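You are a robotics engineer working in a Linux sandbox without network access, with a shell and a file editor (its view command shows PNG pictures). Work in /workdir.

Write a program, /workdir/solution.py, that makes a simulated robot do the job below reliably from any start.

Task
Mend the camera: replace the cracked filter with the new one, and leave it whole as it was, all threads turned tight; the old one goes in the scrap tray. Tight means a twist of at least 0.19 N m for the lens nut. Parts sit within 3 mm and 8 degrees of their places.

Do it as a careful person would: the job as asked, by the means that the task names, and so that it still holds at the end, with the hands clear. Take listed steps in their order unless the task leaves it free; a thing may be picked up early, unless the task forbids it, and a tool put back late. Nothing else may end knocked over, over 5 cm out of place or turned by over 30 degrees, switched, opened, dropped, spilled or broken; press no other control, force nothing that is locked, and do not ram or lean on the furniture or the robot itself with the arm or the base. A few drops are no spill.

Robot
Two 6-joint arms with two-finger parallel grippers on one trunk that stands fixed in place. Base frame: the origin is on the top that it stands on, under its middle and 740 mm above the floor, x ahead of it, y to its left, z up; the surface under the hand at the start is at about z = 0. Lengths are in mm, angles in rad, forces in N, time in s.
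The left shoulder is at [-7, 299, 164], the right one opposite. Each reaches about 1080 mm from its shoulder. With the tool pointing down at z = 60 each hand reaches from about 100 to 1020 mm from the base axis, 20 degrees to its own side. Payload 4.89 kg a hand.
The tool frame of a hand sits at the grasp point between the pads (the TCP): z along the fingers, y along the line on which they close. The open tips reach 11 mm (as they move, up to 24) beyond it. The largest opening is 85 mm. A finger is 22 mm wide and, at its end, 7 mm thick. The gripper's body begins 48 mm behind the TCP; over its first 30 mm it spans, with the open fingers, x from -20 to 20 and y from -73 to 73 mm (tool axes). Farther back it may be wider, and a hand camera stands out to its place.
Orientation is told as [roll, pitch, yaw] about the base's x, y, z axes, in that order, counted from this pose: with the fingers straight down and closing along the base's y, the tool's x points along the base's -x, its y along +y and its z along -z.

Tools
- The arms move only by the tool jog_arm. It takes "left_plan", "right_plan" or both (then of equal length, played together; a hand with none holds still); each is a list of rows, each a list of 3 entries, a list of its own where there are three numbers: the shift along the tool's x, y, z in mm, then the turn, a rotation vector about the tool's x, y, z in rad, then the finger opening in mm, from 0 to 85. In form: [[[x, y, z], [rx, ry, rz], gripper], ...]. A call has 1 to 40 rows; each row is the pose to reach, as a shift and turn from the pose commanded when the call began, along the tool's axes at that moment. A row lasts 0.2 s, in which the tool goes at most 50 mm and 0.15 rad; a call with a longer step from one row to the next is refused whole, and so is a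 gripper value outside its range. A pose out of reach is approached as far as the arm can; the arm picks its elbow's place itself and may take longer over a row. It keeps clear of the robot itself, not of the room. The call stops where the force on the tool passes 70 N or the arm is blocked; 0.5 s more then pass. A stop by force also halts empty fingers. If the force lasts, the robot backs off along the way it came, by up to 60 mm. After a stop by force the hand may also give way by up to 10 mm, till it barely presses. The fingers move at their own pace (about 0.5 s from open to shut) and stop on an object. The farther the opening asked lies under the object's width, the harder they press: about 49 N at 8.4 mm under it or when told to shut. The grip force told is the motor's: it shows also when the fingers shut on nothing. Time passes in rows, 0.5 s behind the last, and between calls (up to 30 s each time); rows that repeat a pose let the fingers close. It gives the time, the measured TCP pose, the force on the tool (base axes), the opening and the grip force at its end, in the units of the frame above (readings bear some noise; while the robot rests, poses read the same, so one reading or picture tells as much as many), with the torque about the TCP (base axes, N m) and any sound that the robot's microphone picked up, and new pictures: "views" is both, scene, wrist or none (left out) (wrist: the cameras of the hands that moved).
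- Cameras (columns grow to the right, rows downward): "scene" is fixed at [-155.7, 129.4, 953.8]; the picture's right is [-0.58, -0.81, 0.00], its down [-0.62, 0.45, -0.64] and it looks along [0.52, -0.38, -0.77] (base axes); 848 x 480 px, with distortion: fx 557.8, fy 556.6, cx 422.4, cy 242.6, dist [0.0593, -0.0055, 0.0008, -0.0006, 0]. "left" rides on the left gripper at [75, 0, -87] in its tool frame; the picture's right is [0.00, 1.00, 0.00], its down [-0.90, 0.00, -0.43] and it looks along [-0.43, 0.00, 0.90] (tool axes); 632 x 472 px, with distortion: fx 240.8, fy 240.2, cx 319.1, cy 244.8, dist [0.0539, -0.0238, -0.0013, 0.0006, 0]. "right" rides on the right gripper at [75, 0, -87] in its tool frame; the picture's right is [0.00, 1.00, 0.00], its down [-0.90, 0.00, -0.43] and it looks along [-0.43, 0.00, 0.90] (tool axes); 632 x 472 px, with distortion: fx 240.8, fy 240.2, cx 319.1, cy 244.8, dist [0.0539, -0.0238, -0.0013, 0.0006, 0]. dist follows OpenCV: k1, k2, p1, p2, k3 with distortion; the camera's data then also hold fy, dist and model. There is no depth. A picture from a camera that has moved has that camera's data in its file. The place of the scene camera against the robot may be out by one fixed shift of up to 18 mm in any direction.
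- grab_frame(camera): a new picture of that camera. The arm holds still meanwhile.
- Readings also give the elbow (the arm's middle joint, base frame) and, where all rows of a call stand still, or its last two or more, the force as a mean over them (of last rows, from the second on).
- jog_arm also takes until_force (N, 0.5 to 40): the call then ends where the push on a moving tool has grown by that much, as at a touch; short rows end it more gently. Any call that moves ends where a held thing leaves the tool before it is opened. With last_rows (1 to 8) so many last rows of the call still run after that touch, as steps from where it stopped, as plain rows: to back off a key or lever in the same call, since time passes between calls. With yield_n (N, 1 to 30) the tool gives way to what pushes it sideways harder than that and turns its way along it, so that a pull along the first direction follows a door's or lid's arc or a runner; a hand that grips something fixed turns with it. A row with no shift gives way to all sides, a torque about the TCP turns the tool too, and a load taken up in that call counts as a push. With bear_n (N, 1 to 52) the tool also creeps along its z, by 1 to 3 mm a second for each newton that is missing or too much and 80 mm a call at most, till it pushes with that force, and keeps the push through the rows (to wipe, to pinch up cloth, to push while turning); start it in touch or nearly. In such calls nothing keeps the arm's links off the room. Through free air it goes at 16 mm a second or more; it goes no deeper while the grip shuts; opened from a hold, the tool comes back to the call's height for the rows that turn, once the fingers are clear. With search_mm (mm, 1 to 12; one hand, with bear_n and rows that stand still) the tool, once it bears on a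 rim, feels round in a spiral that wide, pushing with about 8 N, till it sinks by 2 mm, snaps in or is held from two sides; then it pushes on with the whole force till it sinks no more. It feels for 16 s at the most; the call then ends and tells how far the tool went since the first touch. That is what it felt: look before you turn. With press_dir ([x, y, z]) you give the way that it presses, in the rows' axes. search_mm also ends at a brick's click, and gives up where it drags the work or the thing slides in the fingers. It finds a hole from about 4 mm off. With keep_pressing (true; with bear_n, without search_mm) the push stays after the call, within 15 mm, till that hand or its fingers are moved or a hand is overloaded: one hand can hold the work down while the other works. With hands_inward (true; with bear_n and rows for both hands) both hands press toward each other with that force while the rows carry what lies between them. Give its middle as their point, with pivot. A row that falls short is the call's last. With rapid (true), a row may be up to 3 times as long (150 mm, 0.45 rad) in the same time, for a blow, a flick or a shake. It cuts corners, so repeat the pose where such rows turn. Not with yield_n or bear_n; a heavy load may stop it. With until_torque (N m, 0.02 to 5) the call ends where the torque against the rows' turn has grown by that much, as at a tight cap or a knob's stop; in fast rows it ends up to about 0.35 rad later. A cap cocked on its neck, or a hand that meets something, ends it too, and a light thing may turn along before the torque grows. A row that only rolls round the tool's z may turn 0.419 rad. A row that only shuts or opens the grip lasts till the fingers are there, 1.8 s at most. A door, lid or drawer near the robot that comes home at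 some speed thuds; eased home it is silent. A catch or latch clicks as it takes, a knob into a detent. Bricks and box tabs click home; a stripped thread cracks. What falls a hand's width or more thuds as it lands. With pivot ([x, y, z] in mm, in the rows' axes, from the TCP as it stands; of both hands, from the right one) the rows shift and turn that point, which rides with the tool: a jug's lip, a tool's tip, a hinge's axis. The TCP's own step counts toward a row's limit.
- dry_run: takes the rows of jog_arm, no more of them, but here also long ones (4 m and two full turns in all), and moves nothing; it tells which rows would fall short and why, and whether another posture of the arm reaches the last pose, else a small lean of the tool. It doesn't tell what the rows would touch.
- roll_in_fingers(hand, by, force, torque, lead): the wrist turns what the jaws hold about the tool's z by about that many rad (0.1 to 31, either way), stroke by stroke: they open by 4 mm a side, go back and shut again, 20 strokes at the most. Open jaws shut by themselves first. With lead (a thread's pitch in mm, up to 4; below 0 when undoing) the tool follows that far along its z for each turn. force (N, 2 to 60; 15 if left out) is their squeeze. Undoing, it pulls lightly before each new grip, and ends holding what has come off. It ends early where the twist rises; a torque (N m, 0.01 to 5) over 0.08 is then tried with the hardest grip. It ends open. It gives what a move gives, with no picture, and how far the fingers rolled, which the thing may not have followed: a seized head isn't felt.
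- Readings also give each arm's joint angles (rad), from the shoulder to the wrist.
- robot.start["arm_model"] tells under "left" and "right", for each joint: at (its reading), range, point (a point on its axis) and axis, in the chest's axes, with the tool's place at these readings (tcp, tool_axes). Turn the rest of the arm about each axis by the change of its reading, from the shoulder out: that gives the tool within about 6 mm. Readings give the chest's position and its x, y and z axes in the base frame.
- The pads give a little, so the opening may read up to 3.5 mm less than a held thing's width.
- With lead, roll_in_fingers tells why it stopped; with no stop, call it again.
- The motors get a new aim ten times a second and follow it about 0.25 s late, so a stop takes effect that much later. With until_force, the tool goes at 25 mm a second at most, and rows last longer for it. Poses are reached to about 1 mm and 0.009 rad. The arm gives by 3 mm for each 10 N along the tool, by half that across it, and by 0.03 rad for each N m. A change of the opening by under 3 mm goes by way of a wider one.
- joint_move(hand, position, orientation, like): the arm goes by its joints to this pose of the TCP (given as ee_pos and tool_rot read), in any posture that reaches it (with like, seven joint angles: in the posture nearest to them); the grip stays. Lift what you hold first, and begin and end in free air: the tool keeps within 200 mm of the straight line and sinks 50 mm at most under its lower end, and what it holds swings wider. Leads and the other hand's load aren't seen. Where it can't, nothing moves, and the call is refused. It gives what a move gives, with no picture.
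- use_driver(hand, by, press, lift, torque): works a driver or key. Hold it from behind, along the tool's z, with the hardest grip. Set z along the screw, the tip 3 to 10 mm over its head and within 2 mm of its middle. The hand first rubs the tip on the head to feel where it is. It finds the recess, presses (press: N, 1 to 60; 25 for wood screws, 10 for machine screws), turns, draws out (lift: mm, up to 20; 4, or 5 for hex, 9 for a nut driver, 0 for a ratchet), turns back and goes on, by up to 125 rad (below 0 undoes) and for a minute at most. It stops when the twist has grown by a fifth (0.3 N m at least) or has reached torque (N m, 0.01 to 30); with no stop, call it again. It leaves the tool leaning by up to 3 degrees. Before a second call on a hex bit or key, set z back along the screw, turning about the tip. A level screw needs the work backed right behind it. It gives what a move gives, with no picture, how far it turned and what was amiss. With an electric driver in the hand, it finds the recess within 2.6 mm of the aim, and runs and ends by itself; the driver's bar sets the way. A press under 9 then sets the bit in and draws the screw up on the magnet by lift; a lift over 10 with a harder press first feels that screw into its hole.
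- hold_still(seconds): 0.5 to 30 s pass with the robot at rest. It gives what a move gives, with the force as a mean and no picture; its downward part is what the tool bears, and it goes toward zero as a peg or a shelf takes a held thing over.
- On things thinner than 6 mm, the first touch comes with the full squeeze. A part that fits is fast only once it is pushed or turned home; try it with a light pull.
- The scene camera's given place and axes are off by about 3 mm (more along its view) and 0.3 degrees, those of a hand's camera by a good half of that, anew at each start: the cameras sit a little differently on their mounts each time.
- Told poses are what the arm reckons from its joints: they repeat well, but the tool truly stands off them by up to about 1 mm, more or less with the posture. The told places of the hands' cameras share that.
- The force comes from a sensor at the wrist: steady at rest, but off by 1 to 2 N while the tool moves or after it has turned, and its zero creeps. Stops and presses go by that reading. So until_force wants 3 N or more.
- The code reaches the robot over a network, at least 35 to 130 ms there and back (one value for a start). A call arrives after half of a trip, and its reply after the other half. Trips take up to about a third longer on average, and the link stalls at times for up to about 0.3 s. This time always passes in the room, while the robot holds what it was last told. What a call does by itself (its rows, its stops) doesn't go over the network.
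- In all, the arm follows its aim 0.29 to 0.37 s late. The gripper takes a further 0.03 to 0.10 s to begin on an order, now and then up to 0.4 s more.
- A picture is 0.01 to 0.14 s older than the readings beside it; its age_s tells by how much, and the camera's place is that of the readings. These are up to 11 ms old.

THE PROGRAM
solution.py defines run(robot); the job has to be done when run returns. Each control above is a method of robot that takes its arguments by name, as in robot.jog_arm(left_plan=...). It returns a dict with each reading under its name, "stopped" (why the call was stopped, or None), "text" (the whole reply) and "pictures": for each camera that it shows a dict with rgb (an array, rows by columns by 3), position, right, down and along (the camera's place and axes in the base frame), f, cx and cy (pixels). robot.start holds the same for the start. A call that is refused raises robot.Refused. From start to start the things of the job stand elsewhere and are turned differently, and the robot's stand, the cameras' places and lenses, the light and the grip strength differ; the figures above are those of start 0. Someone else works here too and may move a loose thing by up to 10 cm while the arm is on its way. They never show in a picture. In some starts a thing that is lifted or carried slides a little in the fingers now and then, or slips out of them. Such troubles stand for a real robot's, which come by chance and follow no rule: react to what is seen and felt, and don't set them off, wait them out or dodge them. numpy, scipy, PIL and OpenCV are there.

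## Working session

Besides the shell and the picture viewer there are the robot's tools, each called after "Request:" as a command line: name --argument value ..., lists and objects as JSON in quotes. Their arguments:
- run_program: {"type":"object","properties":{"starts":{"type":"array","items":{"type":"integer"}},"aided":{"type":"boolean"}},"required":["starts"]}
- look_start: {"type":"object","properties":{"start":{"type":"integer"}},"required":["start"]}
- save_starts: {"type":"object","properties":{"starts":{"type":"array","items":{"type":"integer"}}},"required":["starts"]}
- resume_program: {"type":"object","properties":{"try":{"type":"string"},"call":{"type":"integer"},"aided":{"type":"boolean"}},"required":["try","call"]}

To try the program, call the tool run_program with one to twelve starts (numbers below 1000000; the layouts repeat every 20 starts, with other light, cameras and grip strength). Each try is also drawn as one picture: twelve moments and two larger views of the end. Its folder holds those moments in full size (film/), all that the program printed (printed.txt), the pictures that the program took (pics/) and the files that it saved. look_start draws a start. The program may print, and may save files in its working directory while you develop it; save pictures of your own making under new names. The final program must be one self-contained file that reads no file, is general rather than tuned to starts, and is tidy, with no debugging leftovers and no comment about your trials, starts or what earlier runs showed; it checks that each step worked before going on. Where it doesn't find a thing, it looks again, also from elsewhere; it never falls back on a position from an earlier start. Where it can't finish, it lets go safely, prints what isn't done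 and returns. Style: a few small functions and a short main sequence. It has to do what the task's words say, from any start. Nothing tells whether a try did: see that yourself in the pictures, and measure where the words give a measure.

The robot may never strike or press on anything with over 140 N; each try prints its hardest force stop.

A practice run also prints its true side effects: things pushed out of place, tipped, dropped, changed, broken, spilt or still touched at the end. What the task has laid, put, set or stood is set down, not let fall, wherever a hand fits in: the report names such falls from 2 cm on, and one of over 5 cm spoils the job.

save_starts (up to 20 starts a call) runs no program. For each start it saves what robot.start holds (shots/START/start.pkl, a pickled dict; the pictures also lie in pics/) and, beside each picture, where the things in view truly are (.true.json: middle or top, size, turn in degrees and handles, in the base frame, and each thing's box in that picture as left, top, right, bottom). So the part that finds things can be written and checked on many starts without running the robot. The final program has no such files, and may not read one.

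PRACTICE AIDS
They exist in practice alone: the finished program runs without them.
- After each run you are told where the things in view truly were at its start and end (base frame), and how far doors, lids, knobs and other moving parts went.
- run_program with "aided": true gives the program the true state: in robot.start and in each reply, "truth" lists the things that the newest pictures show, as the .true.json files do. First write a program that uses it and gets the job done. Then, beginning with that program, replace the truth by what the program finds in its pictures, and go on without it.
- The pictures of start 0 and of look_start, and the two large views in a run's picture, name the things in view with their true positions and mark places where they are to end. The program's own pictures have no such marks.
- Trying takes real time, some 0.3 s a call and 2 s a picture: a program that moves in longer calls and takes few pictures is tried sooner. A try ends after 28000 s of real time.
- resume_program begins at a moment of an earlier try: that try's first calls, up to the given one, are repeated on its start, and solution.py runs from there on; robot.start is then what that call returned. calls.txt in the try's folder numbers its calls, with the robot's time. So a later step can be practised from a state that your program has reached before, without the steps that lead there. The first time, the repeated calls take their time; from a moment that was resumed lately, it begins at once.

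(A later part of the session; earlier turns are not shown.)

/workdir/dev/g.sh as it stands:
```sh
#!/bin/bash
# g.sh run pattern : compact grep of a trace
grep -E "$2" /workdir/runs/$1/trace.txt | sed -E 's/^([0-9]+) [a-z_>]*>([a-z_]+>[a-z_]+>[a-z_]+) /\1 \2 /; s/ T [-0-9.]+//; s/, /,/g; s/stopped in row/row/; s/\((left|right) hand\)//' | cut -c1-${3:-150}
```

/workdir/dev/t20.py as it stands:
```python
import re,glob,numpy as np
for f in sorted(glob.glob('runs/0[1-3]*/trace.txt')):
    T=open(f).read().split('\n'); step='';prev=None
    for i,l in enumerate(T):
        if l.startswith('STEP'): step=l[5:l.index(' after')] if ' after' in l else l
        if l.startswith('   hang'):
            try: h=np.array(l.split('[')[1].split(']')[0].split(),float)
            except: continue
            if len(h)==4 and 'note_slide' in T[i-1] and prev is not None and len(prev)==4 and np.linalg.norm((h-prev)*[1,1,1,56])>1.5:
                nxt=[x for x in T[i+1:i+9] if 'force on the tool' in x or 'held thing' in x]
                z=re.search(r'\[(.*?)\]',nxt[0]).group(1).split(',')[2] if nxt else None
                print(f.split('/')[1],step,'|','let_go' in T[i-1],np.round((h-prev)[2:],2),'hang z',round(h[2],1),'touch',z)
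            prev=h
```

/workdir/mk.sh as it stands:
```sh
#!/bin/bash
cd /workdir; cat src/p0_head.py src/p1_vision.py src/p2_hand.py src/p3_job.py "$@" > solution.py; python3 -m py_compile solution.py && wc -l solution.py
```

Request:
run_program --starts '[312,404,417,206,318,209]' --aided false

```text
start 312: the program ran to its end; ended at 968 s after 259 calls; force stops 0; side effects: none; picture: runs/038_start312/film.png
truly, at the start (base frame, mm): lens block middle [230.0, -15.0, 89.0], turned -90.0 degrees; lens nut middle [230.0, 41.0, 88.0], turned -90.0 degrees; lens nut middle [230.0, -71.0, 88.0], turned -90.0 degrees; scrap tray top [278.0, -176.0, 4.0], turned -150.0 degrees; leaflet middle [497.0, -109.0, 133.0], turned -85.0 degrees; notebook middle [510.0, -485.0, 7.0], turned -83.0 degrees
truly, at the end (base frame, mm): lens block middle [230.0, -15.0, 89.0], turned -90.0 degrees; lens nut middle [230.0, 41.0, 88.0], turned -151.0 degrees; lens nut middle [230.0, -71.0, 88.0], turned 171.0 degrees; cracked filter middle [279.0, -176.0, 11.0], turned -90.0 degrees; scrap tray top [278.0, -176.0, 4.0], turned -150.0 degrees; scrap tray middle [278.0, -176.0, 11.0], turned -150.0 degrees; leaflet middle [497.0, -109.0, 133.0], turned -85.0 degrees
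The camera is mended.

start 404: the program ran to its end; ended at 1225 s after 274 calls; force stops 0; side effects: none; picture: runs/038_start404/film.png
truly, at the start (base frame, mm): new filter middle [291.0, -77.0, 7.0], turned 50.0 degrees; lens block middle [180.0, 85.0, 89.0], turned -90.0 degrees; lens nut middle [180.0, 141.0, 88.0], turned -90.0 degrees; lens nut middle [180.0, 29.0, 88.0], turned -90.0 degrees; scrap tray top [146.0, -212.0, 4.0], turned 68.0 degrees; leaflet middle [432.0, 186.0, 133.0], turned -87.0 degrees; notebook middle [460.0, -385.0, 7.0], turned -83.0 degrees
truly, at the end (base frame, mm): lens block middle [180.0, 86.0, 89.0], turned -91.0 degrees; lens nut middle [180.0, 141.0, 88.0], turned -3.0 degrees; lens nut middle [180.0, 29.0, 88.0], turned -158.0 degrees; cracked filter middle [146.0, -213.0, 11.0], turned -90.0 degrees; scrap tray top [146.0, -212.0, 4.0], turned 68.0 degrees; leaflet middle [432.0, 186.0, 133.0], turned -87.0 degrees; scrap tray middle [146.0, -212.0, 11.0], turned 68.0 degrees; white mailer left front ear middle [-68.0, -1004.0, 2.0], turned to -0.0 degrees (shut 90.0, open 0.0); white mailer left inner wall middle [20.0, -929.0, 2.0], turned to 0.0 degrees (shut 90.0, open 0.0); white mailer left wall top middle [20.0, -962.0, 2.0], turned to 0.0 degrees (shut 90.0, open 0.0); vision chip case middle [65.0, -810.0, 9.0], turned -6.0 degrees; white mailer left outer wall middle [20.0, -996.0, 2.0], turned to -0.0 degrees (shut 90.0, open 0.0)
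truly, parts that move: white mailer left inner wall turns from 90 (shut) to 0 (open) degrees: 0 at the start, 0 to 0 on the way, 0 at the end; white mailer left wall top turns from 90 (shut) to 0 (open) degrees: 0 at the start, 0 to 0 on the way, 0 at the end; white mailer left outer wall turns from 90 (shut) to 0 (open) degrees: -0 at the start, -0 to -0 on the way, -0 at the end; white mailer left front ear turns from 90 (shut) to 0 (open) degrees: -0 at the start, -0 to -0 on the way, -0 at the end
The left nut: it slipped out of the fingers.
The camera is mended.

start 417: the program ran to its end; ended at 995 s after 264 calls; force stops 0; side effects: none; picture: runs/038_start417/film.png
truly, at the start (base frame, mm): new filter middle [59.0, -208.0, 7.0], turned 14.0 degrees; lens block middle [130.0, 35.0, 89.0], turned -90.0 degrees; lens nut middle [130.0, 91.0, 88.0], turned -90.0 degrees; lens nut middle [130.0, -21.0, 88.0], turned -90.0 degrees; scrap tray top [170.0, -137.0, 4.0], turned 84.0 degrees; leaflet middle [394.0, -67.0, 133.0], turned -95.0 degrees; notebook middle [410.0, -435.0, 7.0], turned -83.0 degrees
truly, at the end (base frame, mm): lens block middle [131.0, 35.0, 89.0], turned -90.0 degrees; lens nut middle [130.0, 91.0, 88.0], turned 165.0 degrees; lens nut middle [130.0, -21.0, 88.0], turned -25.0 degrees; cracked filter middle [168.0, -137.0, 11.0], turned -90.0 degrees; scrap tray top [170.0, -137.0, 4.0], turned 84.0 degrees; scrap tray middle [170.0, -137.0, 11.0], turned 84.0 degrees; leaflet middle [394.0, -67.0, 133.0], turned -95.0 degrees; vision chip case middle [15.0, -860.0, 9.0], turned -6.0 degrees; white mailer left inner wall middle [-30.0, -979.0, 2.0], turned to 0.0 degrees (shut 90.0, open 0.0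); white mailer left wall top middle [-30.0, -1012.0, 2.0], turned to 0.0 degrees (shut 90.0, open 0.0); white mailer left front ear middle [-118.0, -1054.0, 2.0], turned to -0.0 degrees (shut 90.0, open 0.0); white mailer left outer wall middle [-30.0, -1046.0, 2.0], turned to -0.0 degrees (shut 90.0, open 0.0)
truly, parts that move: white mailer left inner wall turns from 90 (shut) to 0 (open) degrees: 0 at the start, 0 to 0 on the way, 0 at the end; white mailer left wall top turns from 90 (shut) to 0 (open) degrees: 0 at the start, 0 to 0 on the way, 0 at the end; white mailer left front ear turns from 90 (shut) to 0 (open) degrees: -0 at the start, -0 to -0 on the way, -0 at the end; white mailer left outer wall turns from 90 (shut) to 0 (open) degrees: -0 at the start, -0 to -0 on the way, -0 at the end
The camera is mended.

start 206: the program ran to its end; ended at 1005 s after 273 calls; force stops 0; side effects: none; picture: runs/038_start206/film.png
truly, at the start (base frame, mm): new filter middle [225.0, -70.0, 7.0], turned 173.0 degrees; lens block middle [280.0, 85.0, 89.0], turned -90.0 degrees; lens nut middle [280.0, 141.0, 88.0], turned -90.0 degrees; lens nut middle [280.0, 29.0, 88.0], turned -90.0 degrees; scrap tray top [316.0, -189.0, 4.0], turned 134.0 degrees; leaflet middle [506.0, 189.0, 133.0], turned -79.0 degrees; scrap tray middle [316.0, -189.0, 11.0], turned 134.0 degrees; parts bin middle [570.0, 585.0, 63.0], turned -90.0 degrees
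truly, at the end (base frame, mm): lens block middle [279.0, 86.0, 89.0], turned -90.0 degrees; lens nut middle [280.0, 141.0, 88.0], turned -103.0 degrees; lens nut middle [280.0, 29.0, 88.0], turned -172.0 degrees; cracked filter middle [317.0, -189.0, 11.0], turned -104.0 degrees; scrap tray top [316.0, -189.0, 4.0], turned 134.0 degrees; leaflet middle [506.0, 189.0, 133.0], turned -79.0 degrees; scrap tray middle [316.0, -189.0, 11.0], turned 134.0 degrees; white mailer left front ear middle [32.0, -1004.0, 2.0], turned to -0.0 degrees (shut 90.0, open 0.0)
truly, parts that move: white mailer left inner wall turns from 90 (shut) to 0 (open) degrees: 0 at the start, 0 to 0 on the way, 0 at the end; white mailer left wall top turns from 90 (shut) to 0 (open) degrees: 0 at the start, 0 to 0 on the way, 0 at the end; white mailer left front ear turns from 90 (shut) to 0 (open) degrees: -0 at the start, -0 to -0 on the way, -0 at the end
The camera is mended.

start 318: the program ran to its end; ended at 1024 s after 284 calls; force stops 0; side effects: none; picture: runs/038_start318/film.png
truly, at the start (base frame, mm): new filter middle [383.0, -97.0, 7.0], turned 91.0 degrees; lens block middle [330.0, 35.0, 89.0], turned -90.0 degrees; lens nut middle [330.0, 91.0, 88.0], turned -90.0 degrees; lens nut middle [330.0, -21.0, 88.0], turned -90.0 degrees; scrap tray top [343.0, -258.0, 4.0], turned 167.0 degrees; leaflet middle [586.0, 65.0, 133.0], turned -94.0 degrees; scrap tray middle [343.0, -258.0, 11.0], turned 167.0 degrees; notebook middle [610.0, -435.0, 7.0], turned -83.0 degrees
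truly, at the end (base frame, mm): lens block middle [330.0, 35.0, 89.0], turned -90.0 degrees; lens nut middle [330.0, 91.0, 88.0], turned -145.0 degrees; lens nut middle [330.0, -21.0, 88.0], turned -162.0 degrees; cracked filter middle [344.0, -258.0, 11.0], turned -90.0 degrees; scrap tray top [343.0, -258.0, 4.0], turned 167.0 degrees; leaflet middle [586.0, 65.0, 133.0], turned -94.0 degrees; scrap tray middle [343.0, -258.0, 11.0], turned 167.0 degrees
The lens block: it slipped out of the fingers.
The camera is mended.

start 209: the program ran to its end; ended at 974 s after 278 calls; force stops 0; side effects: none; picture: runs/038_start209/film.png
truly, at the start (base frame, mm): new filter middle [395.0, -190.0, 7.0], turned -89.0 degrees; lens block middle [280.0, -15.0, 89.0], turned -90.0 degrees; lens nut middle [280.0, 41.0, 88.0], turned -90.0 degrees; lens nut middle [280.0, -71.0, 88.0], turned -90.0 degrees; scrap tray top [280.0, -335.0, 4.0], turned -90.0 degrees; leaflet middle [562.0, -108.0, 133.0], turned -94.0 degrees; notebook middle [560.0, -485.0, 7.0], turned -83.0 degrees; masking tape middle [575.0, -750.0, 13.0], turned -90.0 degrees
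truly, at the end (base frame, mm): lens block middle [280.0, -15.0, 89.0], turned -91.0 degrees; lens nut middle [280.0, 41.0, 88.0], turned -174.0 degrees; lens nut middle [280.0, -71.0, 88.0], turned 180.0 degrees; cracked filter middle [280.0, -335.0, 11.0], turned -98.0 degrees; scrap tray top [280.0, -335.0, 4.0], turned -90.0 degrees; leaflet middle [562.0, -108.0, 133.0], turned -94.0 degrees; scrap tray middle [280.0, -335.0, 11.0], turned -90.0 degrees
The camera is mended.
```

```bash
cd /workdir && python3 dev/t20.py | grep ^038 | cut -c1-120; dev/g.sh 038_start404 "STEP|held thing|roll" 190 | tail -14; python3 - <<'EOF'
import re,glob,numpy as np
out=[]
for f in sorted(glob.glob('/workdir/runs/03[368]*/trace.txt')):
    T=open(f).read().split('\n'); i=0; res=[]
    while i<len(T):
        if 'bears_twist' in T[i]:
            g=lambda l: float(re.search(r' T (\S+)',l).group(1)); s=g(T[i-1]); v=[]
            while 'bears_twist' in T[i]: v.append(g(T[i])); i+=1
            res.append((round(np.mean(v[-4:-1])-(s+v[-1])/2,2),len(v)-2))
        i+=1
    out+=res
print(len(out),min(o[0] for o in out),max(o[0] for o in out),min(o[1] for o in out),max(o[1] for o in out))
EOF
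```

```text
038_start312 lens block put_aside | False [-24.43  -0.  ] hang z -75.5 touch  75.4
038_start404 left nut put_aside | False [3.09 0.  ] hang z -22.9 touch  23.9
038_start404 lens block put_aside | False [-1.88 -0.09] hang z -53.2 touch  52.9
038_start417 lens block put_aside | False [-2.37  0.08] hang z -54.0 touch  53.9
038_start417 lens block put_in_place | False [-2.15  0.05] hang z -53.1 touch  112.4
87 take>unscrew>roll l 560.5 [180.2,29.2,109.3] [0.007,1.745] F [0.0,-2.6,-1.2] w 38.4 0.1 -15.882    
89 take>unscrew>roll l 636.0 [180.0,29.0,111.2] [-0.01,1.751] F [0.9,-2.3,-1.4] w 38.0 0.1 -15.882    
91 take>unscrew>roll l 665.7 [180.2,28.6,117.3] [-0.004,1.745] F [0.8,-2.4,-2.5] w 25.3 37.8 -6.458  it has come off its thread and is still held  
STEP lens block put_aside after call 101
STEP cracked filter put_in_tray after call 124
STEP new filter put_in_place after call 154
STEP lens block put_in_place after call 178
STEP left nut screw_tight after call 202
225 screw_tight>roll l 930.2 [179.8,141.0,107.9] [0.003,2.981] F [-0.1,1.3,0.7] w 38.0 0.1 19.024    
227 screw_tight>roll l 1001.6 [180.0,140.8,105.0] [0.0,2.977] F [0.1,1.7,0.0] w 37.6 0.1 19.024    
229 screw_tight>roll l 1020.1 [179.8,140.8,105.7] [0.0,-0.279] F [0.0,-0.1,-0.4] w 38.0 0.0 0.122  the twist at the wrist rose to the torque asked for  
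STEP right nut screw_tight after call 237
261 screw_tight>roll l 1128.6 [179.9,28.7,109.1] [0.004,2.63] F [-0.5,1.9,1.1] w 38.0 0.0 19.373    
263 screw_tight>roll l 1209.2 [179.9,28.7,105.0] [-0.004,-1.968] F [-0.3,1.1,0.4] w 38.0 0.1 18.343  the twist at the wrist rose to the torque asked for  
38 0.25 0.4 2 14
```

```bash
cd /workdir && ./mk.sh && awk 'length>120{print FILENAME": "FNR": "length}' solution.py; python3 - <<'EOF'
import ast,re
s=open('/workdir/solution.py').read(); t=ast.parse(s)
names=[n.name for n in ast.walk(t) if isinstance(n,(ast.FunctionDef,ast.ClassDef))]+[x.id for n in t.body if isinstance(n,ast.Assign) for x in ast.walk(n.targets[0]) if isinstance(x,ast.Name)]
print('unused',[n for n in names if len(re.findall(r'\b'+n+r'\b',s))<2]); print([w for w in ('truth','open(','pickle','trial') if w in s])
EOF
md5sum solution.py
```

```text
1078 solution.py
unused []
[]
03f745e9e5d01341093c5092f13d45a6  solution.py
```

Request:
run_program --starts '[1001,1002,1003,1004,1005,1006,1007,1008,1009,1010]' --aided false

```text
start 1001: the program ran to its end; ended at 966 s after 257 calls; force stops 0; side effects: none; picture: runs/039_start1001/film.png
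truly, at the start (base frame, mm): new filter middle [100.0, -39.0, 7.0], turned 66.0 degrees; lens block middle [130.0, 135.0, 89.0], turned -90.0 degrees; lens nut middle [130.0, 191.0, 88.0], turned -90.0 degrees; lens nut middle [130.0, 79.0, 88.0], turned -90.0 degrees; scrap tray top [142.0, -142.0, 4.0], turned 78.0 degrees; leaflet middle [372.0, 39.0, 133.0], turned -100.0 degrees; parts bin middle [420.0, 635.0, 63.0], turned -90.0 degrees; scrap tray middle [142.0, -142.0, 11.0], turned 78.0 degrees
truly, at the end (base frame, mm): lens block middle [130.0, 135.0, 89.0], turned -90.0 degrees; lens nut middle [130.0, 191.0, 88.0], turned -174.0 degrees; lens nut middle [130.0, 79.0, 88.0], turned 170.0 degrees; cracked filter middle [143.0, -142.0, 11.0], turned -90.0 degrees; scrap tray top [142.0, -142.0, 4.0], turned 78.0 degrees; leaflet middle [372.0, 39.0, 133.0], turned -100.0 degrees; scrap tray middle [142.0, -142.0, 11.0], turned 78.0 degrees; white mailer left front ear middle [-118.0, -954.0, 2.0], turned to -0.0 degrees (shut 90.0, open 0.0); white mailer left inner wall middle [-29.0, -879.0, 2.0], turned to 0.0 degrees (shut 90.0, open 0.0); white mailer left wall top middle [-29.0, -912.0, 2.0], turned to 0.0 degrees (shut 90.0, open 0.0); white mailer left outer wall middle [-29.0, -946.0, 2.0], turned to -0.0 degrees (shut 90.0, open 0.0); vision chip case middle [15.0, -760.0, 9.0], turned -6.0 degrees; white mailer front wall middle [-119.0, -1080.0, 2.0], turned to 0.0 degrees (shut 90.0, open 0.0); white mailer left back ear middle [59.0, -954.0, 2.0], turned to 0.0 degrees (shut 90.0, open 0.0)
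truly, parts that move: white mailer left inner wall turns from 90 (shut) to 0 (open) degrees: 0 at the start, 0 to 0 on the way, 0 at the end; white mailer left front ear turns from 90 (shut) to 0 (open) degrees: -0 at the start, -0 to -0 on the way, -0 at the end; white mailer left wall top turns from 90 (shut) to 0 (open) degrees: 0 at the start, 0 to 0 on the way, 0 at the end; white mailer left outer wall turns from 90 (shut) to 0 (open) degrees: -0 at the start, -0 to -0 on the way, -0 at the end; white mailer front wall turns from 90 (shut) to 0 (open) degrees: 0 at the start, 0 to 0 on the way, 0 at the end; white mailer left back ear turns from 90 (shut) to 0 (open) degrees: 0 at the start, 0 to 0 on the way, 0 at the end
The camera is mended.

start 1002: the program ran to its end; ended at 1021 s after 276 calls; force stops 0; side effects: none; picture: runs/039_start1002/film.png
truly, at the start (base frame, mm): new filter middle [28.0, -283.0, 7.0], turned 84.0 degrees; lens block middle [130.0, -65.0, 89.0], turned -90.0 degrees; lens nut middle [130.0, -9.0, 88.0], turned -90.0 degrees; lens nut middle [130.0, -121.0, 88.0], turned -90.0 degrees; scrap tray top [143.0, -258.0, 4.0], turned 163.0 degrees; leaflet middle [375.0, 53.0, 133.0], turned -96.0 degrees; notebook middle [410.0, -535.0, 7.0], turned -83.0 degrees; masking tape middle [425.0, -800.0, 13.0], turned -90.0 degrees; scrap tray middle [143.0, -258.0, 11.0], turned 163.0 degrees
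truly, at the end (base frame, mm): lens block middle [130.0, -65.0, 89.0], turned -90.0 degrees; lens nut middle [130.0, -9.0, 88.0], turned -28.0 degrees; lens nut middle [130.0, -121.0, 88.0], turned -142.0 degrees; cracked filter middle [144.0, -258.0, 11.0], turned -90.0 degrees; scrap tray top [143.0, -258.0, 4.0], turned 163.0 degrees; scrap tray middle [143.0, -258.0, 11.0], turned 163.0 degrees; leaflet middle [375.0, 53.0, 133.0], turned -96.0 degrees; vision chip case middle [15.0, -960.0, 9.0], turned -6.0 degrees
The camera is mended.

start 1003: the program ran to its end; ended at 1054 s after 268 calls; force stops 0; side effects: none; picture: runs/039_start1003/film.png
truly, at the start (base frame, mm): new filter middle [322.0, -238.0, 7.0], turned 117.0 degrees; lens block middle [230.0, -65.0, 89.0], turned -90.0 degrees; lens nut middle [230.0, -9.0, 88.0], turned -90.0 degrees; lens nut middle [230.0, -121.0, 88.0], turned -90.0 degrees; scrap tray top [165.0, -291.0, 4.0], turned -27.0 degrees; leaflet middle [449.0, 26.0, 133.0], turned -98.0 degrees; notebook middle [510.0, -535.0, 7.0], turned -83.0 degrees; masking tape middle [525.0, -800.0, 13.0], turned -90.0 degrees
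truly, at the end (base frame, mm): lens block middle [230.0, -65.0, 89.0], turned -90.0 degrees; lens nut middle [230.0, -9.0, 88.0], turned 147.0 degrees; lens nut middle [230.0, -121.0, 88.0], turned -20.0 degrees; cracked filter middle [165.0, -290.0, 11.0], turned -90.0 degrees; scrap tray top [165.0, -291.0, 4.0], turned -27.0 degrees; scrap tray middle [165.0, -291.0, 11.0], turned -27.0 degrees; leaflet middle [449.0, 26.0, 133.0], turned -98.0 degrees
The lens block: it slipped out of the fingers.
The camera is mended.

start 1004: the program ran to its end; ended at 961 s after 254 calls; force stops 0; side effects: none; picture: runs/039_start1004/film.png
truly, at the start (base frame, mm): new filter middle [291.0, -77.0, 7.0], turned 50.0 degrees; lens block middle [180.0, 85.0, 89.0], turned -90.0 degrees; lens nut middle [180.0, 141.0, 88.0], turned -90.0 degrees; lens nut middle [180.0, 29.0, 88.0], turned -90.0 degrees; scrap tray top [146.0, -212.0, 4.0], turned 68.0 degrees; leaflet middle [432.0, 186.0, 133.0], turned -87.0 degrees; parts bin middle [470.0, 585.0, 63.0], turned -90.0 degrees; notebook middle [460.0, -385.0, 7.0], turned -83.0 degrees
truly, at the end (base frame, mm): lens block middle [181.0, 85.0, 89.0], turned -90.0 degrees; lens nut middle [180.0, 141.0, 88.0], turned -172.0 degrees; lens nut middle [180.0, 29.0, 88.0], turned -159.0 degrees; cracked filter middle [146.0, -212.0, 11.0], turned -100.0 degrees; scrap tray top [146.0, -212.0, 4.0], turned 68.0 degrees; leaflet middle [432.0, 186.0, 133.0], turned -87.0 degrees; scrap tray middle [146.0, -212.0, 11.0], turned 68.0 degrees; white mailer left front ear middle [-68.0, -1004.0, 2.0], turned to -0.0 degrees (shut 90.0, open 0.0); white mailer left inner wall middle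 [20.0, -929.0, 2.0], turned to 0.0 degrees (shut 90.0, open 0.0); white mailer left wall top middle [20.0, -962.0, 2.0], turned to 0.0 degrees (shut 90.0, open 0.0); vision chip case middle [65.0, -810.0, 9.0], turned -6.0 degrees; white mailer left outer wall middle [20.0, -996.0, 2.0], turned to -0.0 degrees (shut 90.0, open 0.0)
truly, parts that move: white mailer left inner wall turns from 90 (shut) to 0 (open) degrees: 0 at the start, 0 to 0 on the way, 0 at the end; white mailer left outer wall turns from 90 (shut) to 0 (open) degrees: -0 at the start, -0 to -0 on the way, -0 at the end; white mailer left wall top turns from 90 (shut) to 0 (open) degrees: 0 at the start, 0 to 0 on the way, 0 at the end; white mailer left front ear turns from 90 (shut) to 0 (open) degrees: -0 at the start, -0 to -0 on the way, -0 at the end
The camera is mended.

start 1005: the program ran to its end; ended at 987 s after 256 calls; force stops 0; side effects: none; picture: runs/039_start1005/film.png
truly, at the start (base frame, mm): lens block middle [180.0, 35.0, 89.0], turned -90.0 degrees; lens nut middle [180.0, 91.0, 88.0], turned -90.0 degrees; lens nut middle [180.0, -21.0, 88.0], turned -90.0 degrees; scrap tray top [156.0, -194.0, 4.0], turned -37.0 degrees; leaflet middle [379.0, 134.0, 133.0], turned -89.0 degrees; notebook middle [460.0, -435.0, 7.0], turned -83.0 degrees; parts bin middle [470.0, 535.0, 63.0], turned -90.0 degrees
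truly, at the end (base frame, mm): lens block middle [180.0, 35.0, 89.0], turned -90.0 degrees; lens nut middle [180.0, 91.0, 88.0], turned -125.0 degrees; lens nut middle [180.0, -21.0, 88.0], turned -19.0 degrees; cracked filter middle [157.0, -195.0, 11.0], turned -90.0 degrees; scrap tray top [156.0, -194.0, 4.0], turned -37.0 degrees; leaflet middle [379.0, 134.0, 133.0], turned -89.0 degrees; scrap tray middle [156.0, -194.0, 11.0], turned -37.0 degrees; vision chip case middle [65.0, -860.0, 9.0], turned -6.0 degrees; white mailer left inner wall middle [20.0, -979.0, 2.0], turned to 0.0 degrees (shut 90.0, open 0.0); white mailer left front ear middle [-68.0, -1054.0, 2.0], turned to -0.0 degrees (shut 90.0, open 0.0); white mailer left wall top middle [20.0, -1012.0, 2.0], turned to 0.0 degrees (shut 90.0, open 0.0)
truly, parts that move: white mailer left inner wall turns from 90 (shut) to 0 (open) degrees: 0 at the start, 0 to 0 on the way, 0 at the end; white mailer left front ear turns from 90 (shut) to 0 (open) degrees: -0 at the start, -0 to -0 on the way, -0 at the end; white mailer left wall top turns from 90 (shut) to 0 (open) degrees: 0 at the start, 0 to 0 on the way, 0 at the end
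The camera is mended.

start 1006: the program ran to its end; ended at 984 s after 271 calls; force stops 0; side effects: none; picture: runs/039_start1006/film.png
truly, at the start (base frame, mm): new filter middle [225.0, -70.0, 7.0], turned 173.0 degrees; lens block middle [280.0, 85.0, 89.0], turned -90.0 degrees; lens nut middle [280.0, 141.0, 88.0], turned -90.0 degrees; lens nut middle [280.0, 29.0, 88.0], turned -90.0 degrees; scrap tray top [316.0, -189.0, 4.0], turned 134.0 degrees; leaflet middle [506.0, 189.0, 133.0], turned -79.0 degrees; notebook middle [560.0, -385.0, 7.0], turned -83.0 degrees; scrap tray middle [316.0, -189.0, 11.0], turned 134.0 degrees
truly, at the end (base frame, mm): lens block middle [280.0, 85.0, 89.0], turned -90.0 degrees; lens nut middle [280.0, 141.0, 88.0], turned -116.0 degrees; lens nut middle [280.0, 29.0, 88.0], turned -174.0 degrees; cracked filter middle [317.0, -189.0, 11.0], turned -90.0 degrees; scrap tray top [316.0, -189.0, 4.0], turned 134.0 degrees; leaflet middle [506.0, 189.0, 133.0], turned -79.0 degrees; scrap tray middle [316.0, -189.0, 11.0], turned 134.0 degrees; white mailer left front ear middle [32.0, -1004.0, 2.0], turned to -0.0 degrees (shut 90.0, open 0.0)
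truly, parts that move: white mailer left front ear turns from 90 (shut) to 0 (open) degrees: -0 at the start, -0 to -0 on the way, -0 at the end
The camera is mended.

start 1007: the program ran to its end; ended at 1008 s after 264 calls; force stops 0; side effects: none; picture: runs/039_start1007/film.png
truly, at the start (base frame, mm): new filter middle [219.0, 15.0, 7.0], turned 172.0 degrees; lens block middle [330.0, 135.0, 89.0], turned -90.0 degrees; lens nut middle [330.0, 191.0, 88.0], turned -90.0 degrees; lens nut middle [330.0, 79.0, 88.0], turned -90.0 degrees; scrap tray top [310.0, -150.0, 4.0], turned -164.0 degrees; leaflet middle [588.0, 167.0, 133.0], turned -94.0 degrees; parts bin middle [620.0, 635.0, 63.0], turned -90.0 degrees; scrap tray middle [310.0, -150.0, 11.0], turned -164.0 degrees; notebook middle [610.0, -335.0, 7.0], turned -83.0 degrees
truly, at the end (base frame, mm): lens block middle [330.0, 135.0, 89.0], turned -90.0 degrees; lens nut middle [330.0, 191.0, 88.0], turned -128.0 degrees; lens nut middle [330.0, 79.0, 88.0], turned -144.0 degrees; cracked filter middle [310.0, -150.0, 11.0], turned -90.0 degrees; scrap tray top [310.0, -150.0, 4.0], turned -164.0 degrees; leaflet middle [588.0, 167.0, 133.0], turned -94.0 degrees; scrap tray middle [310.0, -150.0, 11.0], turned -164.0 degrees
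truly, parts that move: white mailer left inner wall turns from 90 (shut) to 0 (open) degrees: 0 at the start, 0 to 0 on the way, 0 at the end
The camera is mended.

start 1008: the program ran to its end; ended at 970 s after 274 calls; force stops 0; side effects: none; picture: runs/039_start1008/film.png
truly, at the start (base frame, mm): new filter middle [150.0, -75.0, 7.0], turned 103.0 degrees; lens block middle [180.0, 85.0, 89.0], turned -90.0 degrees; lens nut middle [180.0, 141.0, 88.0], turned -90.0 degrees; lens nut middle [180.0, 29.0, 88.0], turned -90.0 degrees; scrap tray top [180.0, -235.0, 4.0], turned -90.0 degrees; leaflet middle [412.0, 128.0, 133.0], turned -89.0 degrees; notebook middle [460.0, -385.0, 7.0], turned -83.0 degrees
truly, at the end (base frame, mm): lens block middle [181.0, 84.0, 89.0], turned -90.0 degrees; lens nut middle [180.0, 141.0, 88.0], turned -175.0 degrees; lens nut middle [180.0, 29.0, 88.0], turned -153.0 degrees; cracked filter middle [180.0, -235.0, 11.0], turned -90.0 degrees; scrap tray top [180.0, -235.0, 4.0], turned -90.0 degrees; leaflet middle [412.0, 128.0, 133.0], turned -89.0 degrees; scrap tray middle [180.0, -235.0, 11.0], turned -90.0 degrees; white mailer left front ear middle [-68.0, -1004.0, 2.0], turned to -0.0 degrees (shut 90.0, open 0.0); white mailer left inner wall middle [21.0, -929.0, 2.0], turned to 0.0 degrees (shut 90.0, open 0.0); white mailer left wall top middle [21.0, -962.0, 2.0], turned to 0.0 degrees (shut 90.0, open 0.0); vision chip case middle [65.0, -810.0, 9.0], turned -6.0 degrees; white mailer left outer wall middle [21.0, -996.0, 2.0], turned to -0.0 degrees (shut 90.0, open 0.0)
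truly, parts that move: white mailer left inner wall turns from 90 (shut) to 0 (open) degrees: 0 at the start, 0 to 0 on the way, 0 at the end; white mailer left front ear turns from 90 (shut) to 0 (open) degrees: -0 at the start, -0 to -0 on the way, -0 at the end; white mailer left wall top turns from 90 (shut) to 0 (open) degrees: 0 at the start, 0 to 0 on the way, 0 at the end; white mailer left outer wall turns from 90 (shut) to 0 (open) degrees: -0 at the start, -0 to -0 on the way, -0 at the end
The camera is mended.

start 1009: the program ran to its end; ended at 1011 s after 265 calls; force stops 0; side effects: none; picture: runs/039_start1009/film.png
truly, at the start (base frame, mm): new filter middle [395.0, -190.0, 7.0], turned -89.0 degrees; lens block middle [280.0, -15.0, 89.0], turned -90.0 degrees; lens nut middle [280.0, 41.0, 88.0], turned -90.0 degrees; lens nut middle [280.0, -71.0, 88.0], turned -90.0 degrees; scrap tray top [280.0, -335.0, 4.0], turned -90.0 degrees; notebook middle [560.0, -485.0, 7.0], turned -83.0 degrees; leaflet middle [562.0, -108.0, 133.0], turned -94.0 degrees; masking tape middle [575.0, -750.0, 13.0], turned -90.0 degrees
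truly, at the end (base frame, mm): lens block middle [280.0, -16.0, 89.0], turned -90.0 degrees; lens nut middle [280.0, 41.0, 88.0], turned -177.0 degrees; lens nut middle [280.0, -71.0, 88.0], turned 179.0 degrees; cracked filter middle [280.0, -334.0, 11.0], turned -90.0 degrees; scrap tray top [280.0, -335.0, 4.0], turned -90.0 degrees; leaflet middle [562.0, -108.0, 133.0], turned -94.0 degrees; scrap tray middle [280.0, -335.0, 11.0], turned -90.0 degrees
The camera is mended.

start 1010: the program ran to its end; ended at 975 s after 260 calls; force stops 0; side effects: none; picture: runs/039_start1010/film.png
truly, at the start (base frame, mm): new filter middle [378.0, 103.0, 7.0], turned -154.0 degrees; lens block middle [280.0, 85.0, 89.0], turned -90.0 degrees; lens nut middle [280.0, 141.0, 88.0], turned -90.0 degrees; lens nut middle [280.0, 29.0, 88.0], turned -90.0 degrees; scrap tray top [280.0, -235.0, 4.0], turned -90.0 degrees; leaflet middle [540.0, 69.0, 133.0], turned -90.0 degrees; parts bin middle [570.0, 585.0, 63.0], turned -90.0 degrees; scrap tray middle [280.0, -235.0, 11.0], turned -90.0 degrees
truly, at the end (base frame, mm): lens block middle [281.0, 84.0, 89.0], turned -90.0 degrees; lens nut middle [280.0, 141.0, 88.0], turned -143.0 degrees; lens nut middle [280.0, 29.0, 88.0], turned -166.0 degrees; cracked filter middle [280.0, -235.0, 11.0], turned -90.0 degrees; scrap tray top [280.0, -235.0, 4.0], turned -90.0 degrees; leaflet middle [540.0, 69.0, 133.0], turned -90.0 degrees; scrap tray middle [280.0, -235.0, 11.0], turned -90.0 degrees; white mailer left front ear middle [32.0, -1004.0, 2.0], turned to -0.0 degrees (shut 90.0, open 0.0)
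truly, parts that move: white mailer left front ear turns from 90 (shut) to 0 (open) degrees: -0 at the start, -0 to -0 on the way, -0 at the end
The camera is mended.
```

```bash
cd /workdir; md5sum solution.py; wc -l solution.py; ls runs/039_start1003
```

```text
03f745e9e5d01341093c5092f13d45a6  solution.py
1078 solution.py
calls.txt
film
film.png
pics
printed.txt
solution.py
```

Request:
run_program --starts '[1011,1012,1013,1014,1015,1016,1017,1018,1019,1020]'

```text
start 1011: the program ran to its end; ended at 971 s after 266 calls; force stops 0; side effects: none; picture: runs/040_start1011/film.png
truly, at the start (base frame, mm): new filter middle [168.0, 31.0, 7.0], turned 171.0 degrees; lens block middle [280.0, 85.0, 89.0], turned -90.0 degrees; lens nut middle [280.0, 141.0, 88.0], turned -90.0 degrees; lens nut middle [280.0, 29.0, 88.0], turned -90.0 degrees; scrap tray top [285.0, -168.0, 4.0], turned -90.0 degrees; leaflet middle [551.0, -41.0, 133.0], turned -97.0 degrees; parts bin middle [570.0, 585.0, 63.0], turned -90.0 degrees; scrap tray middle [285.0, -168.0, 11.0], turned -90.0 degrees
truly, at the end (base frame, mm): lens block middle [280.0, 85.0, 89.0], turned -90.0 degrees; lens nut middle [280.0, 141.0, 88.0], turned -146.0 degrees; lens nut middle [280.0, 29.0, 88.0], turned -168.0 degrees; cracked filter middle [286.0, -167.0, 11.0], turned -90.0 degrees; scrap tray top [285.0, -168.0, 4.0], turned -90.0 degrees; scrap tray middle [285.0, -168.0, 11.0], turned -90.0 degrees; leaflet middle [551.0, -41.0, 133.0], turned -97.0 degrees; white mailer left front ear middle [32.0, -1004.0, 2.0], turned to -0.0 degrees (shut 90.0, open 0.0)
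truly, parts that move: white mailer left front ear turns from 90 (shut) to 0 (open) degrees: -0 at the start, -0 to -0 on the way, -0 at the end
The camera is mended.

start 1012: the program ran to its end; ended at 996 s after 256 calls; force stops 0; side effects: none; picture: runs/040_start1012/film.png
truly, at the start (base frame, mm): new filter middle [82.0, -193.0, 7.0], turned 158.0 degrees; lens block middle [230.0, -15.0, 89.0], turned -90.0 degrees; lens nut middle [230.0, 41.0, 88.0], turned -90.0 degrees; lens nut middle [230.0, -71.0, 88.0], turned -90.0 degrees; scrap tray top [278.0, -176.0, 4.0], turned -150.0 degrees; leaflet middle [497.0, -109.0, 133.0], turned -85.0 degrees; notebook middle [510.0, -485.0, 7.0], turned -83.0 degrees
truly, at the end (base frame, mm): lens block middle [230.0, -14.0, 89.0], turned -91.0 degrees; lens nut middle [230.0, 41.0, 88.0], turned -148.0 degrees; lens nut middle [230.0, -71.0, 88.0], turned 169.0 degrees; cracked filter middle [280.0, -176.0, 11.0], turned -90.0 degrees; scrap tray top [278.0, -176.0, 4.0], turned -150.0 degrees; scrap tray middle [278.0, -176.0, 11.0], turned -150.0 degrees; leaflet middle [497.0, -109.0, 133.0], turned -85.0 degrees
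The camera is mended.

start 1013: the program ran to its end; ended at 985 s after 258 calls; force stops 0; side effects: none; picture: runs/040_start1013/film.png
truly, at the start (base frame, mm): new filter middle [280.0, -229.0, 7.0], turned -59.0 degrees; lens block middle [230.0, -15.0, 89.0], turned -90.0 degrees; lens nut middle [230.0, 41.0, 88.0], turned -90.0 degrees; lens nut middle [230.0, -71.0, 88.0], turned -90.0 degrees; scrap tray top [230.0, -335.0, 4.0], turned -90.0 degrees; leaflet middle [489.0, -114.0, 133.0], turned -87.0 degrees; notebook middle [510.0, -485.0, 7.0], turned -83.0 degrees; masking tape middle [525.0, -750.0, 13.0], turned -90.0 degrees
truly, at the end (base frame, mm): lens block middle [230.0, -15.0, 89.0], turned -90.0 degrees; lens nut middle [230.0, 41.0, 88.0], turned -154.0 degrees; lens nut middle [230.0, -71.0, 88.0], turned 168.0 degrees; cracked filter middle [230.0, -335.0, 11.0], turned -120.0 degrees; scrap tray top [230.0, -335.0, 4.0], turned -90.0 degrees; leaflet middle [489.0, -114.0, 133.0], turned -87.0 degrees; scrap tray middle [230.0, -335.0, 11.0], turned -90.0 degrees
The camera is mended.

start 1014: the program ran to its end; ended at 1002 s after 271 calls; force stops 0; side effects: none; picture: runs/040_start1014/film.png
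truly, at the start (base frame, mm): new filter middle [165.0, -186.0, 7.0], turned 51.0 degrees; lens block middle [130.0, -15.0, 89.0], turned -90.0 degrees; lens nut middle [130.0, 41.0, 88.0], turned -90.0 degrees; lens nut middle [130.0, -71.0, 88.0], turned -90.0 degrees; scrap tray top [46.0, -178.0, 4.0], turned 137.0 degrees; leaflet middle [351.0, -27.0, 133.0], turned -81.0 degrees; notebook middle [410.0, -485.0, 7.0], turned -83.0 degrees
truly, at the end (base frame, mm): lens block middle [130.0, -15.0, 89.0], turned -90.0 degrees; lens nut middle [130.0, 41.0, 88.0], turned -31.0 degrees; lens nut middle [130.0, -71.0, 88.0], turned -31.0 degrees; cracked filter middle [47.0, -178.0, 11.0], turned -90.0 degrees; scrap tray top [46.0, -178.0, 4.0], turned 137.0 degrees; leaflet middle [351.0, -27.0, 133.0], turned -81.0 degrees; scrap tray middle [46.0, -178.0, 11.0], turned 137.0 degrees; vision chip case middle [15.0, -910.0, 9.0], turned -6.0 degrees; white mailer left inner wall middle [-30.0, -1029.0, 2.0], turned to 0.0 degrees (shut 90.0, open 0.0)
truly, parts that move: white mailer left inner wall turns from 90 (shut) to 0 (open) degrees: 0 at the start, 0 to 0 on the way, 0 at the end; white mailer left wall top turns from 90 (shut) to 0 (open) degrees: 0 at the start, 0 to 0 on the way, 0 at the end
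The camera is mended.

start 1015: the program ran to its end; ended at 980 s after 253 calls; force stops 0; side effects: none; picture: runs/040_start1015/film.png
truly, at the start (base frame, mm): new filter middle [310.0, -164.0, 7.0], turned 108.0 degrees; lens block middle [230.0, 35.0, 89.0], turned -90.0 degrees; lens nut middle [230.0, 91.0, 88.0], turned -90.0 degrees; lens nut middle [230.0, -21.0, 88.0], turned -90.0 degrees; scrap tray top [170.0, -247.0, 4.0], turned -22.0 degrees; leaflet middle [392.0, 165.0, 133.0], turned -84.0 degrees; notebook middle [510.0, -435.0, 7.0], turned -83.0 degrees
truly, at the end (base frame, mm): lens block middle [230.0, 35.0, 89.0], turned -90.0 degrees; lens nut middle [230.0, 91.0, 88.0], turned -172.0 degrees; lens nut middle [230.0, -21.0, 88.0], turned -155.0 degrees; cracked filter middle [170.0, -247.0, 11.0], turned -90.0 degrees; scrap tray top [170.0, -247.0, 4.0], turned -22.0 degrees; leaflet middle [392.0, 165.0, 133.0], turned -84.0 degrees; scrap tray middle [170.0, -247.0, 11.0], turned -22.0 degrees; white mailer left front ear middle [-18.0, -1054.0, 2.0], turned to -0.0 degrees (shut 90.0, open 0.0)
truly, parts that move: white mailer left front ear turns from 90 (shut) to 0 (open) degrees: -0 at the start, -0 to -0 on the way, -0 at the end
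The camera is mended.

start 1016: the program ran to its end; ended at 1000 s after 258 calls; force stops 0; side effects: none; picture: runs/040_start1016/film.png
truly, at the start (base frame, mm): new filter middle [461.0, -91.0, 7.0], turned 131.0 degrees; lens block middle [330.0, 85.0, 89.0], turned -90.0 degrees; lens nut middle [330.0, 141.0, 88.0], turned -90.0 degrees; lens nut middle [330.0, 29.0, 88.0], turned -90.0 degrees; scrap tray top [305.0, -141.0, 4.0], turned 155.0 degrees; leaflet middle [615.0, 48.0, 133.0], turned -91.0 degrees; notebook middle [610.0, -385.0, 7.0], turned -83.0 degrees; scrap tray middle [305.0, -141.0, 11.0], turned 155.0 degrees
truly, at the end (base frame, mm): lens block middle [330.0, 84.0, 89.0], turned -90.0 degrees; lens nut middle [330.0, 141.0, 88.0], turned -136.0 degrees; lens nut middle [330.0, 29.0, 88.0], turned -171.0 degrees; cracked filter middle [305.0, -141.0, 11.0], turned -90.0 degrees; scrap tray top [305.0, -141.0, 4.0], turned 155.0 degrees; scrap tray middle [305.0, -141.0, 11.0], turned 155.0 degrees; leaflet middle [615.0, 48.0, 133.0], turned -91.0 degrees
The camera is mended.

start 1017: the program ran to its end; ended at 988 s after 262 calls; force stops 0; side effects: none; picture: runs/040_start1017/film.png
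truly, at the start (base frame, mm): new filter middle [59.0, -208.0, 7.0], turned 14.0 degrees; lens block middle [130.0, 35.0, 89.0], turned -90.0 degrees; lens nut middle [130.0, 91.0, 88.0], turned -90.0 degrees; lens nut middle [130.0, -21.0, 88.0], turned -90.0 degrees; scrap tray top [170.0, -137.0, 4.0], turned 84.0 degrees; leaflet middle [394.0, -67.0, 133.0], turned -95.0 degrees; notebook middle [410.0, -435.0, 7.0], turned -83.0 degrees
truly, at the end (base frame, mm): lens block middle [129.0, 35.0, 89.0], turned -90.0 degrees; lens nut middle [130.0, 91.0, 88.0], turned 171.0 degrees; lens nut middle [130.0, -21.0, 88.0], turned -27.0 degrees; cracked filter middle [170.0, -137.0, 11.0], turned -91.0 degrees; scrap tray top [170.0, -137.0, 4.0], turned 84.0 degrees; scrap tray middle [170.0, -137.0, 11.0], turned 84.0 degrees; leaflet middle [394.0, -67.0, 133.0], turned -95.0 degrees; vision chip case middle [15.0, -860.0, 9.0], turned -6.0 degrees; white mailer left inner wall middle [-30.0, -979.0, 2.0], turned to 0.0 degrees (shut 90.0, open 0.0); white mailer left wall top middle [-30.0, -1012.0, 2.0], turned to 0.0 degrees (shut 90.0, open 0.0); white mailer left front ear middle [-118.0, -1054.0, 2.0], turned to -0.0 degrees (shut 90.0, open 0.0); white mailer left outer wall middle [-30.0, -1046.0, 2.0], turned to -0.0 degrees (shut 90.0, open 0.0)
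truly, parts that move: white mailer left inner wall turns from 90 (shut) to 0 (open) degrees: 0 at the start, 0 to 0 on the way, 0 at the end; white mailer left wall top turns from 90 (shut) to 0 (open) degrees: 0 at the start, 0 to 0 on the way, 0 at the end; white mailer left front ear turns from 90 (shut) to 0 (open) degrees: -0 at the start, -0 to -0 on the way, -0 at the end; white mailer left outer wall turns from 90 (shut) to 0 (open) degrees: -0 at the start, -0 to -0 on the way, -0 at the end
The camera is mended.

start 1018: the program ran to its end; ended at 1021 s after 279 calls; force stops 0; side effects: none; picture: runs/040_start1018/film.png
truly, at the start (base frame, mm): new filter middle [383.0, -97.0, 7.0], turned 91.0 degrees; lens block middle [330.0, 35.0, 89.0], turned -90.0 degrees; lens nut middle [330.0, 91.0, 88.0], turned -90.0 degrees; lens nut middle [330.0, -21.0, 88.0], turned -90.0 degrees; scrap tray top [343.0, -258.0, 4.0], turned 167.0 degrees; leaflet middle [586.0, 65.0, 133.0], turned -94.0 degrees; notebook middle [610.0, -435.0, 7.0], turned -83.0 degrees; scrap tray middle [343.0, -258.0, 11.0], turned 167.0 degrees
truly, at the end (base frame, mm): lens block middle [330.0, 35.0, 89.0], turned -90.0 degrees; lens nut middle [330.0, 91.0, 88.0], turned -113.0 degrees; lens nut middle [330.0, -21.0, 88.0], turned -168.0 degrees; cracked filter middle [343.0, -258.0, 11.0], turned -90.0 degrees; scrap tray top [343.0, -258.0, 4.0], turned 167.0 degrees; leaflet middle [586.0, 65.0, 133.0], turned -94.0 degrees; scrap tray middle [343.0, -258.0, 11.0], turned 167.0 degrees
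truly, parts that move: white mailer left inner wall turns from 90 (shut) to 0 (open) degrees: 0 at the start, 0 to 0 on the way, 0 at the end
The left nut: it slipped out of the fingers.
The camera is mended.

start 1019: the program ran to its end; ended at 959 s after 259 calls; force stops 0; side effects: none; picture: runs/040_start1019/film.png
truly, at the start (base frame, mm): new filter middle [230.0, -12.0, 7.0], turned -147.0 degrees; lens block middle [130.0, 35.0, 89.0], turned -90.0 degrees; lens nut middle [130.0, 91.0, 88.0], turned -90.0 degrees; lens nut middle [130.0, -21.0, 88.0], turned -90.0 degrees; scrap tray top [45.0, -236.0, 4.0], turned 93.0 degrees; leaflet middle [395.0, -66.0, 133.0], turned -83.0 degrees; notebook middle [410.0, -435.0, 7.0], turned -83.0 degrees
truly, at the end (base frame, mm): lens block middle [130.0, 35.0, 89.0], turned -90.0 degrees; lens nut middle [130.0, 91.0, 88.0], turned 170.0 degrees; lens nut middle [130.0, -21.0, 88.0], turned -59.0 degrees; cracked filter middle [45.0, -236.0, 11.0], turned -90.0 degrees; scrap tray top [45.0, -236.0, 4.0], turned 92.0 degrees; leaflet middle [395.0, -66.0, 133.0], turned -83.0 degrees; scrap tray middle [45.0, -236.0, 11.0], turned 92.0 degrees; vision chip case middle [15.0, -860.0, 9.0], turned -6.0 degrees; white mailer left inner wall middle [-29.0, -979.0, 2.0], turned to 0.0 degrees (shut 90.0, open 0.0); white mailer left wall top middle [-29.0, -1012.0, 2.0], turned to 0.0 degrees (shut 90.0, open 0.0); white mailer left front ear middle [-118.0, -1054.0, 2.0], turned to -0.0 degrees (shut 90.0, open 0.0); white mailer left outer wall middle [-29.0, -1046.0, 2.0], turned to -0.0 degrees (shut 90.0, open 0.0)
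truly, parts that move: white mailer left inner wall turns from 90 (shut) to 0 (open) degrees: 0 at the start, 0 to 0 on the way, 0 at the end; white mailer left wall top turns from 90 (shut) to 0 (open) degrees: 0 at the start, 0 to 0 on the way, 0 at the end; white mailer left front ear turns from 90 (shut) to 0 (open) degrees: -0 at the start, -0 to -0 on the way, -0 at the end; white mailer left outer wall turns from 90 (shut) to 0 (open) degrees: -0 at the start, -0 to -0 on the way, -0 at the end
The camera is mended.

start 1020: the program ran to its end; ended at 968 s after 256 calls; force stops 0; side effects: none; picture: runs/040_start1020/film.png
truly, at the start (base frame, mm): new filter middle [175.0, -89.0, 7.0], turned -114.0 degrees; lens block middle [280.0, -65.0, 89.0], turned -90.0 degrees; lens nut middle [280.0, -9.0, 88.0], turned -90.0 degrees; lens nut middle [280.0, -121.0, 88.0], turned -90.0 degrees; scrap tray top [280.0, -385.0, 4.0], turned -90.0 degrees; leaflet middle [545.0, -15.0, 133.0], turned -86.0 degrees; notebook middle [560.0, -535.0, 7.0], turned -83.0 degrees; masking tape middle [575.0, -800.0, 13.0], turned -90.0 degrees
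truly, at the end (base frame, mm): lens block middle [280.0, -65.0, 89.0], turned -90.0 degrees; lens nut middle [280.0, -9.0, 88.0], turned 176.0 degrees; lens nut middle [280.0, -121.0, 88.0], turned 171.0 degrees; cracked filter middle [279.0, -386.0, 11.0], turned -90.0 degrees; scrap tray top [280.0, -385.0, 4.0], turned -90.0 degrees; leaflet middle [545.0, -15.0, 133.0], turned -86.0 degrees; scrap tray middle [280.0, -385.0, 11.0], turned -90.0 degrees
The camera is mended.
```

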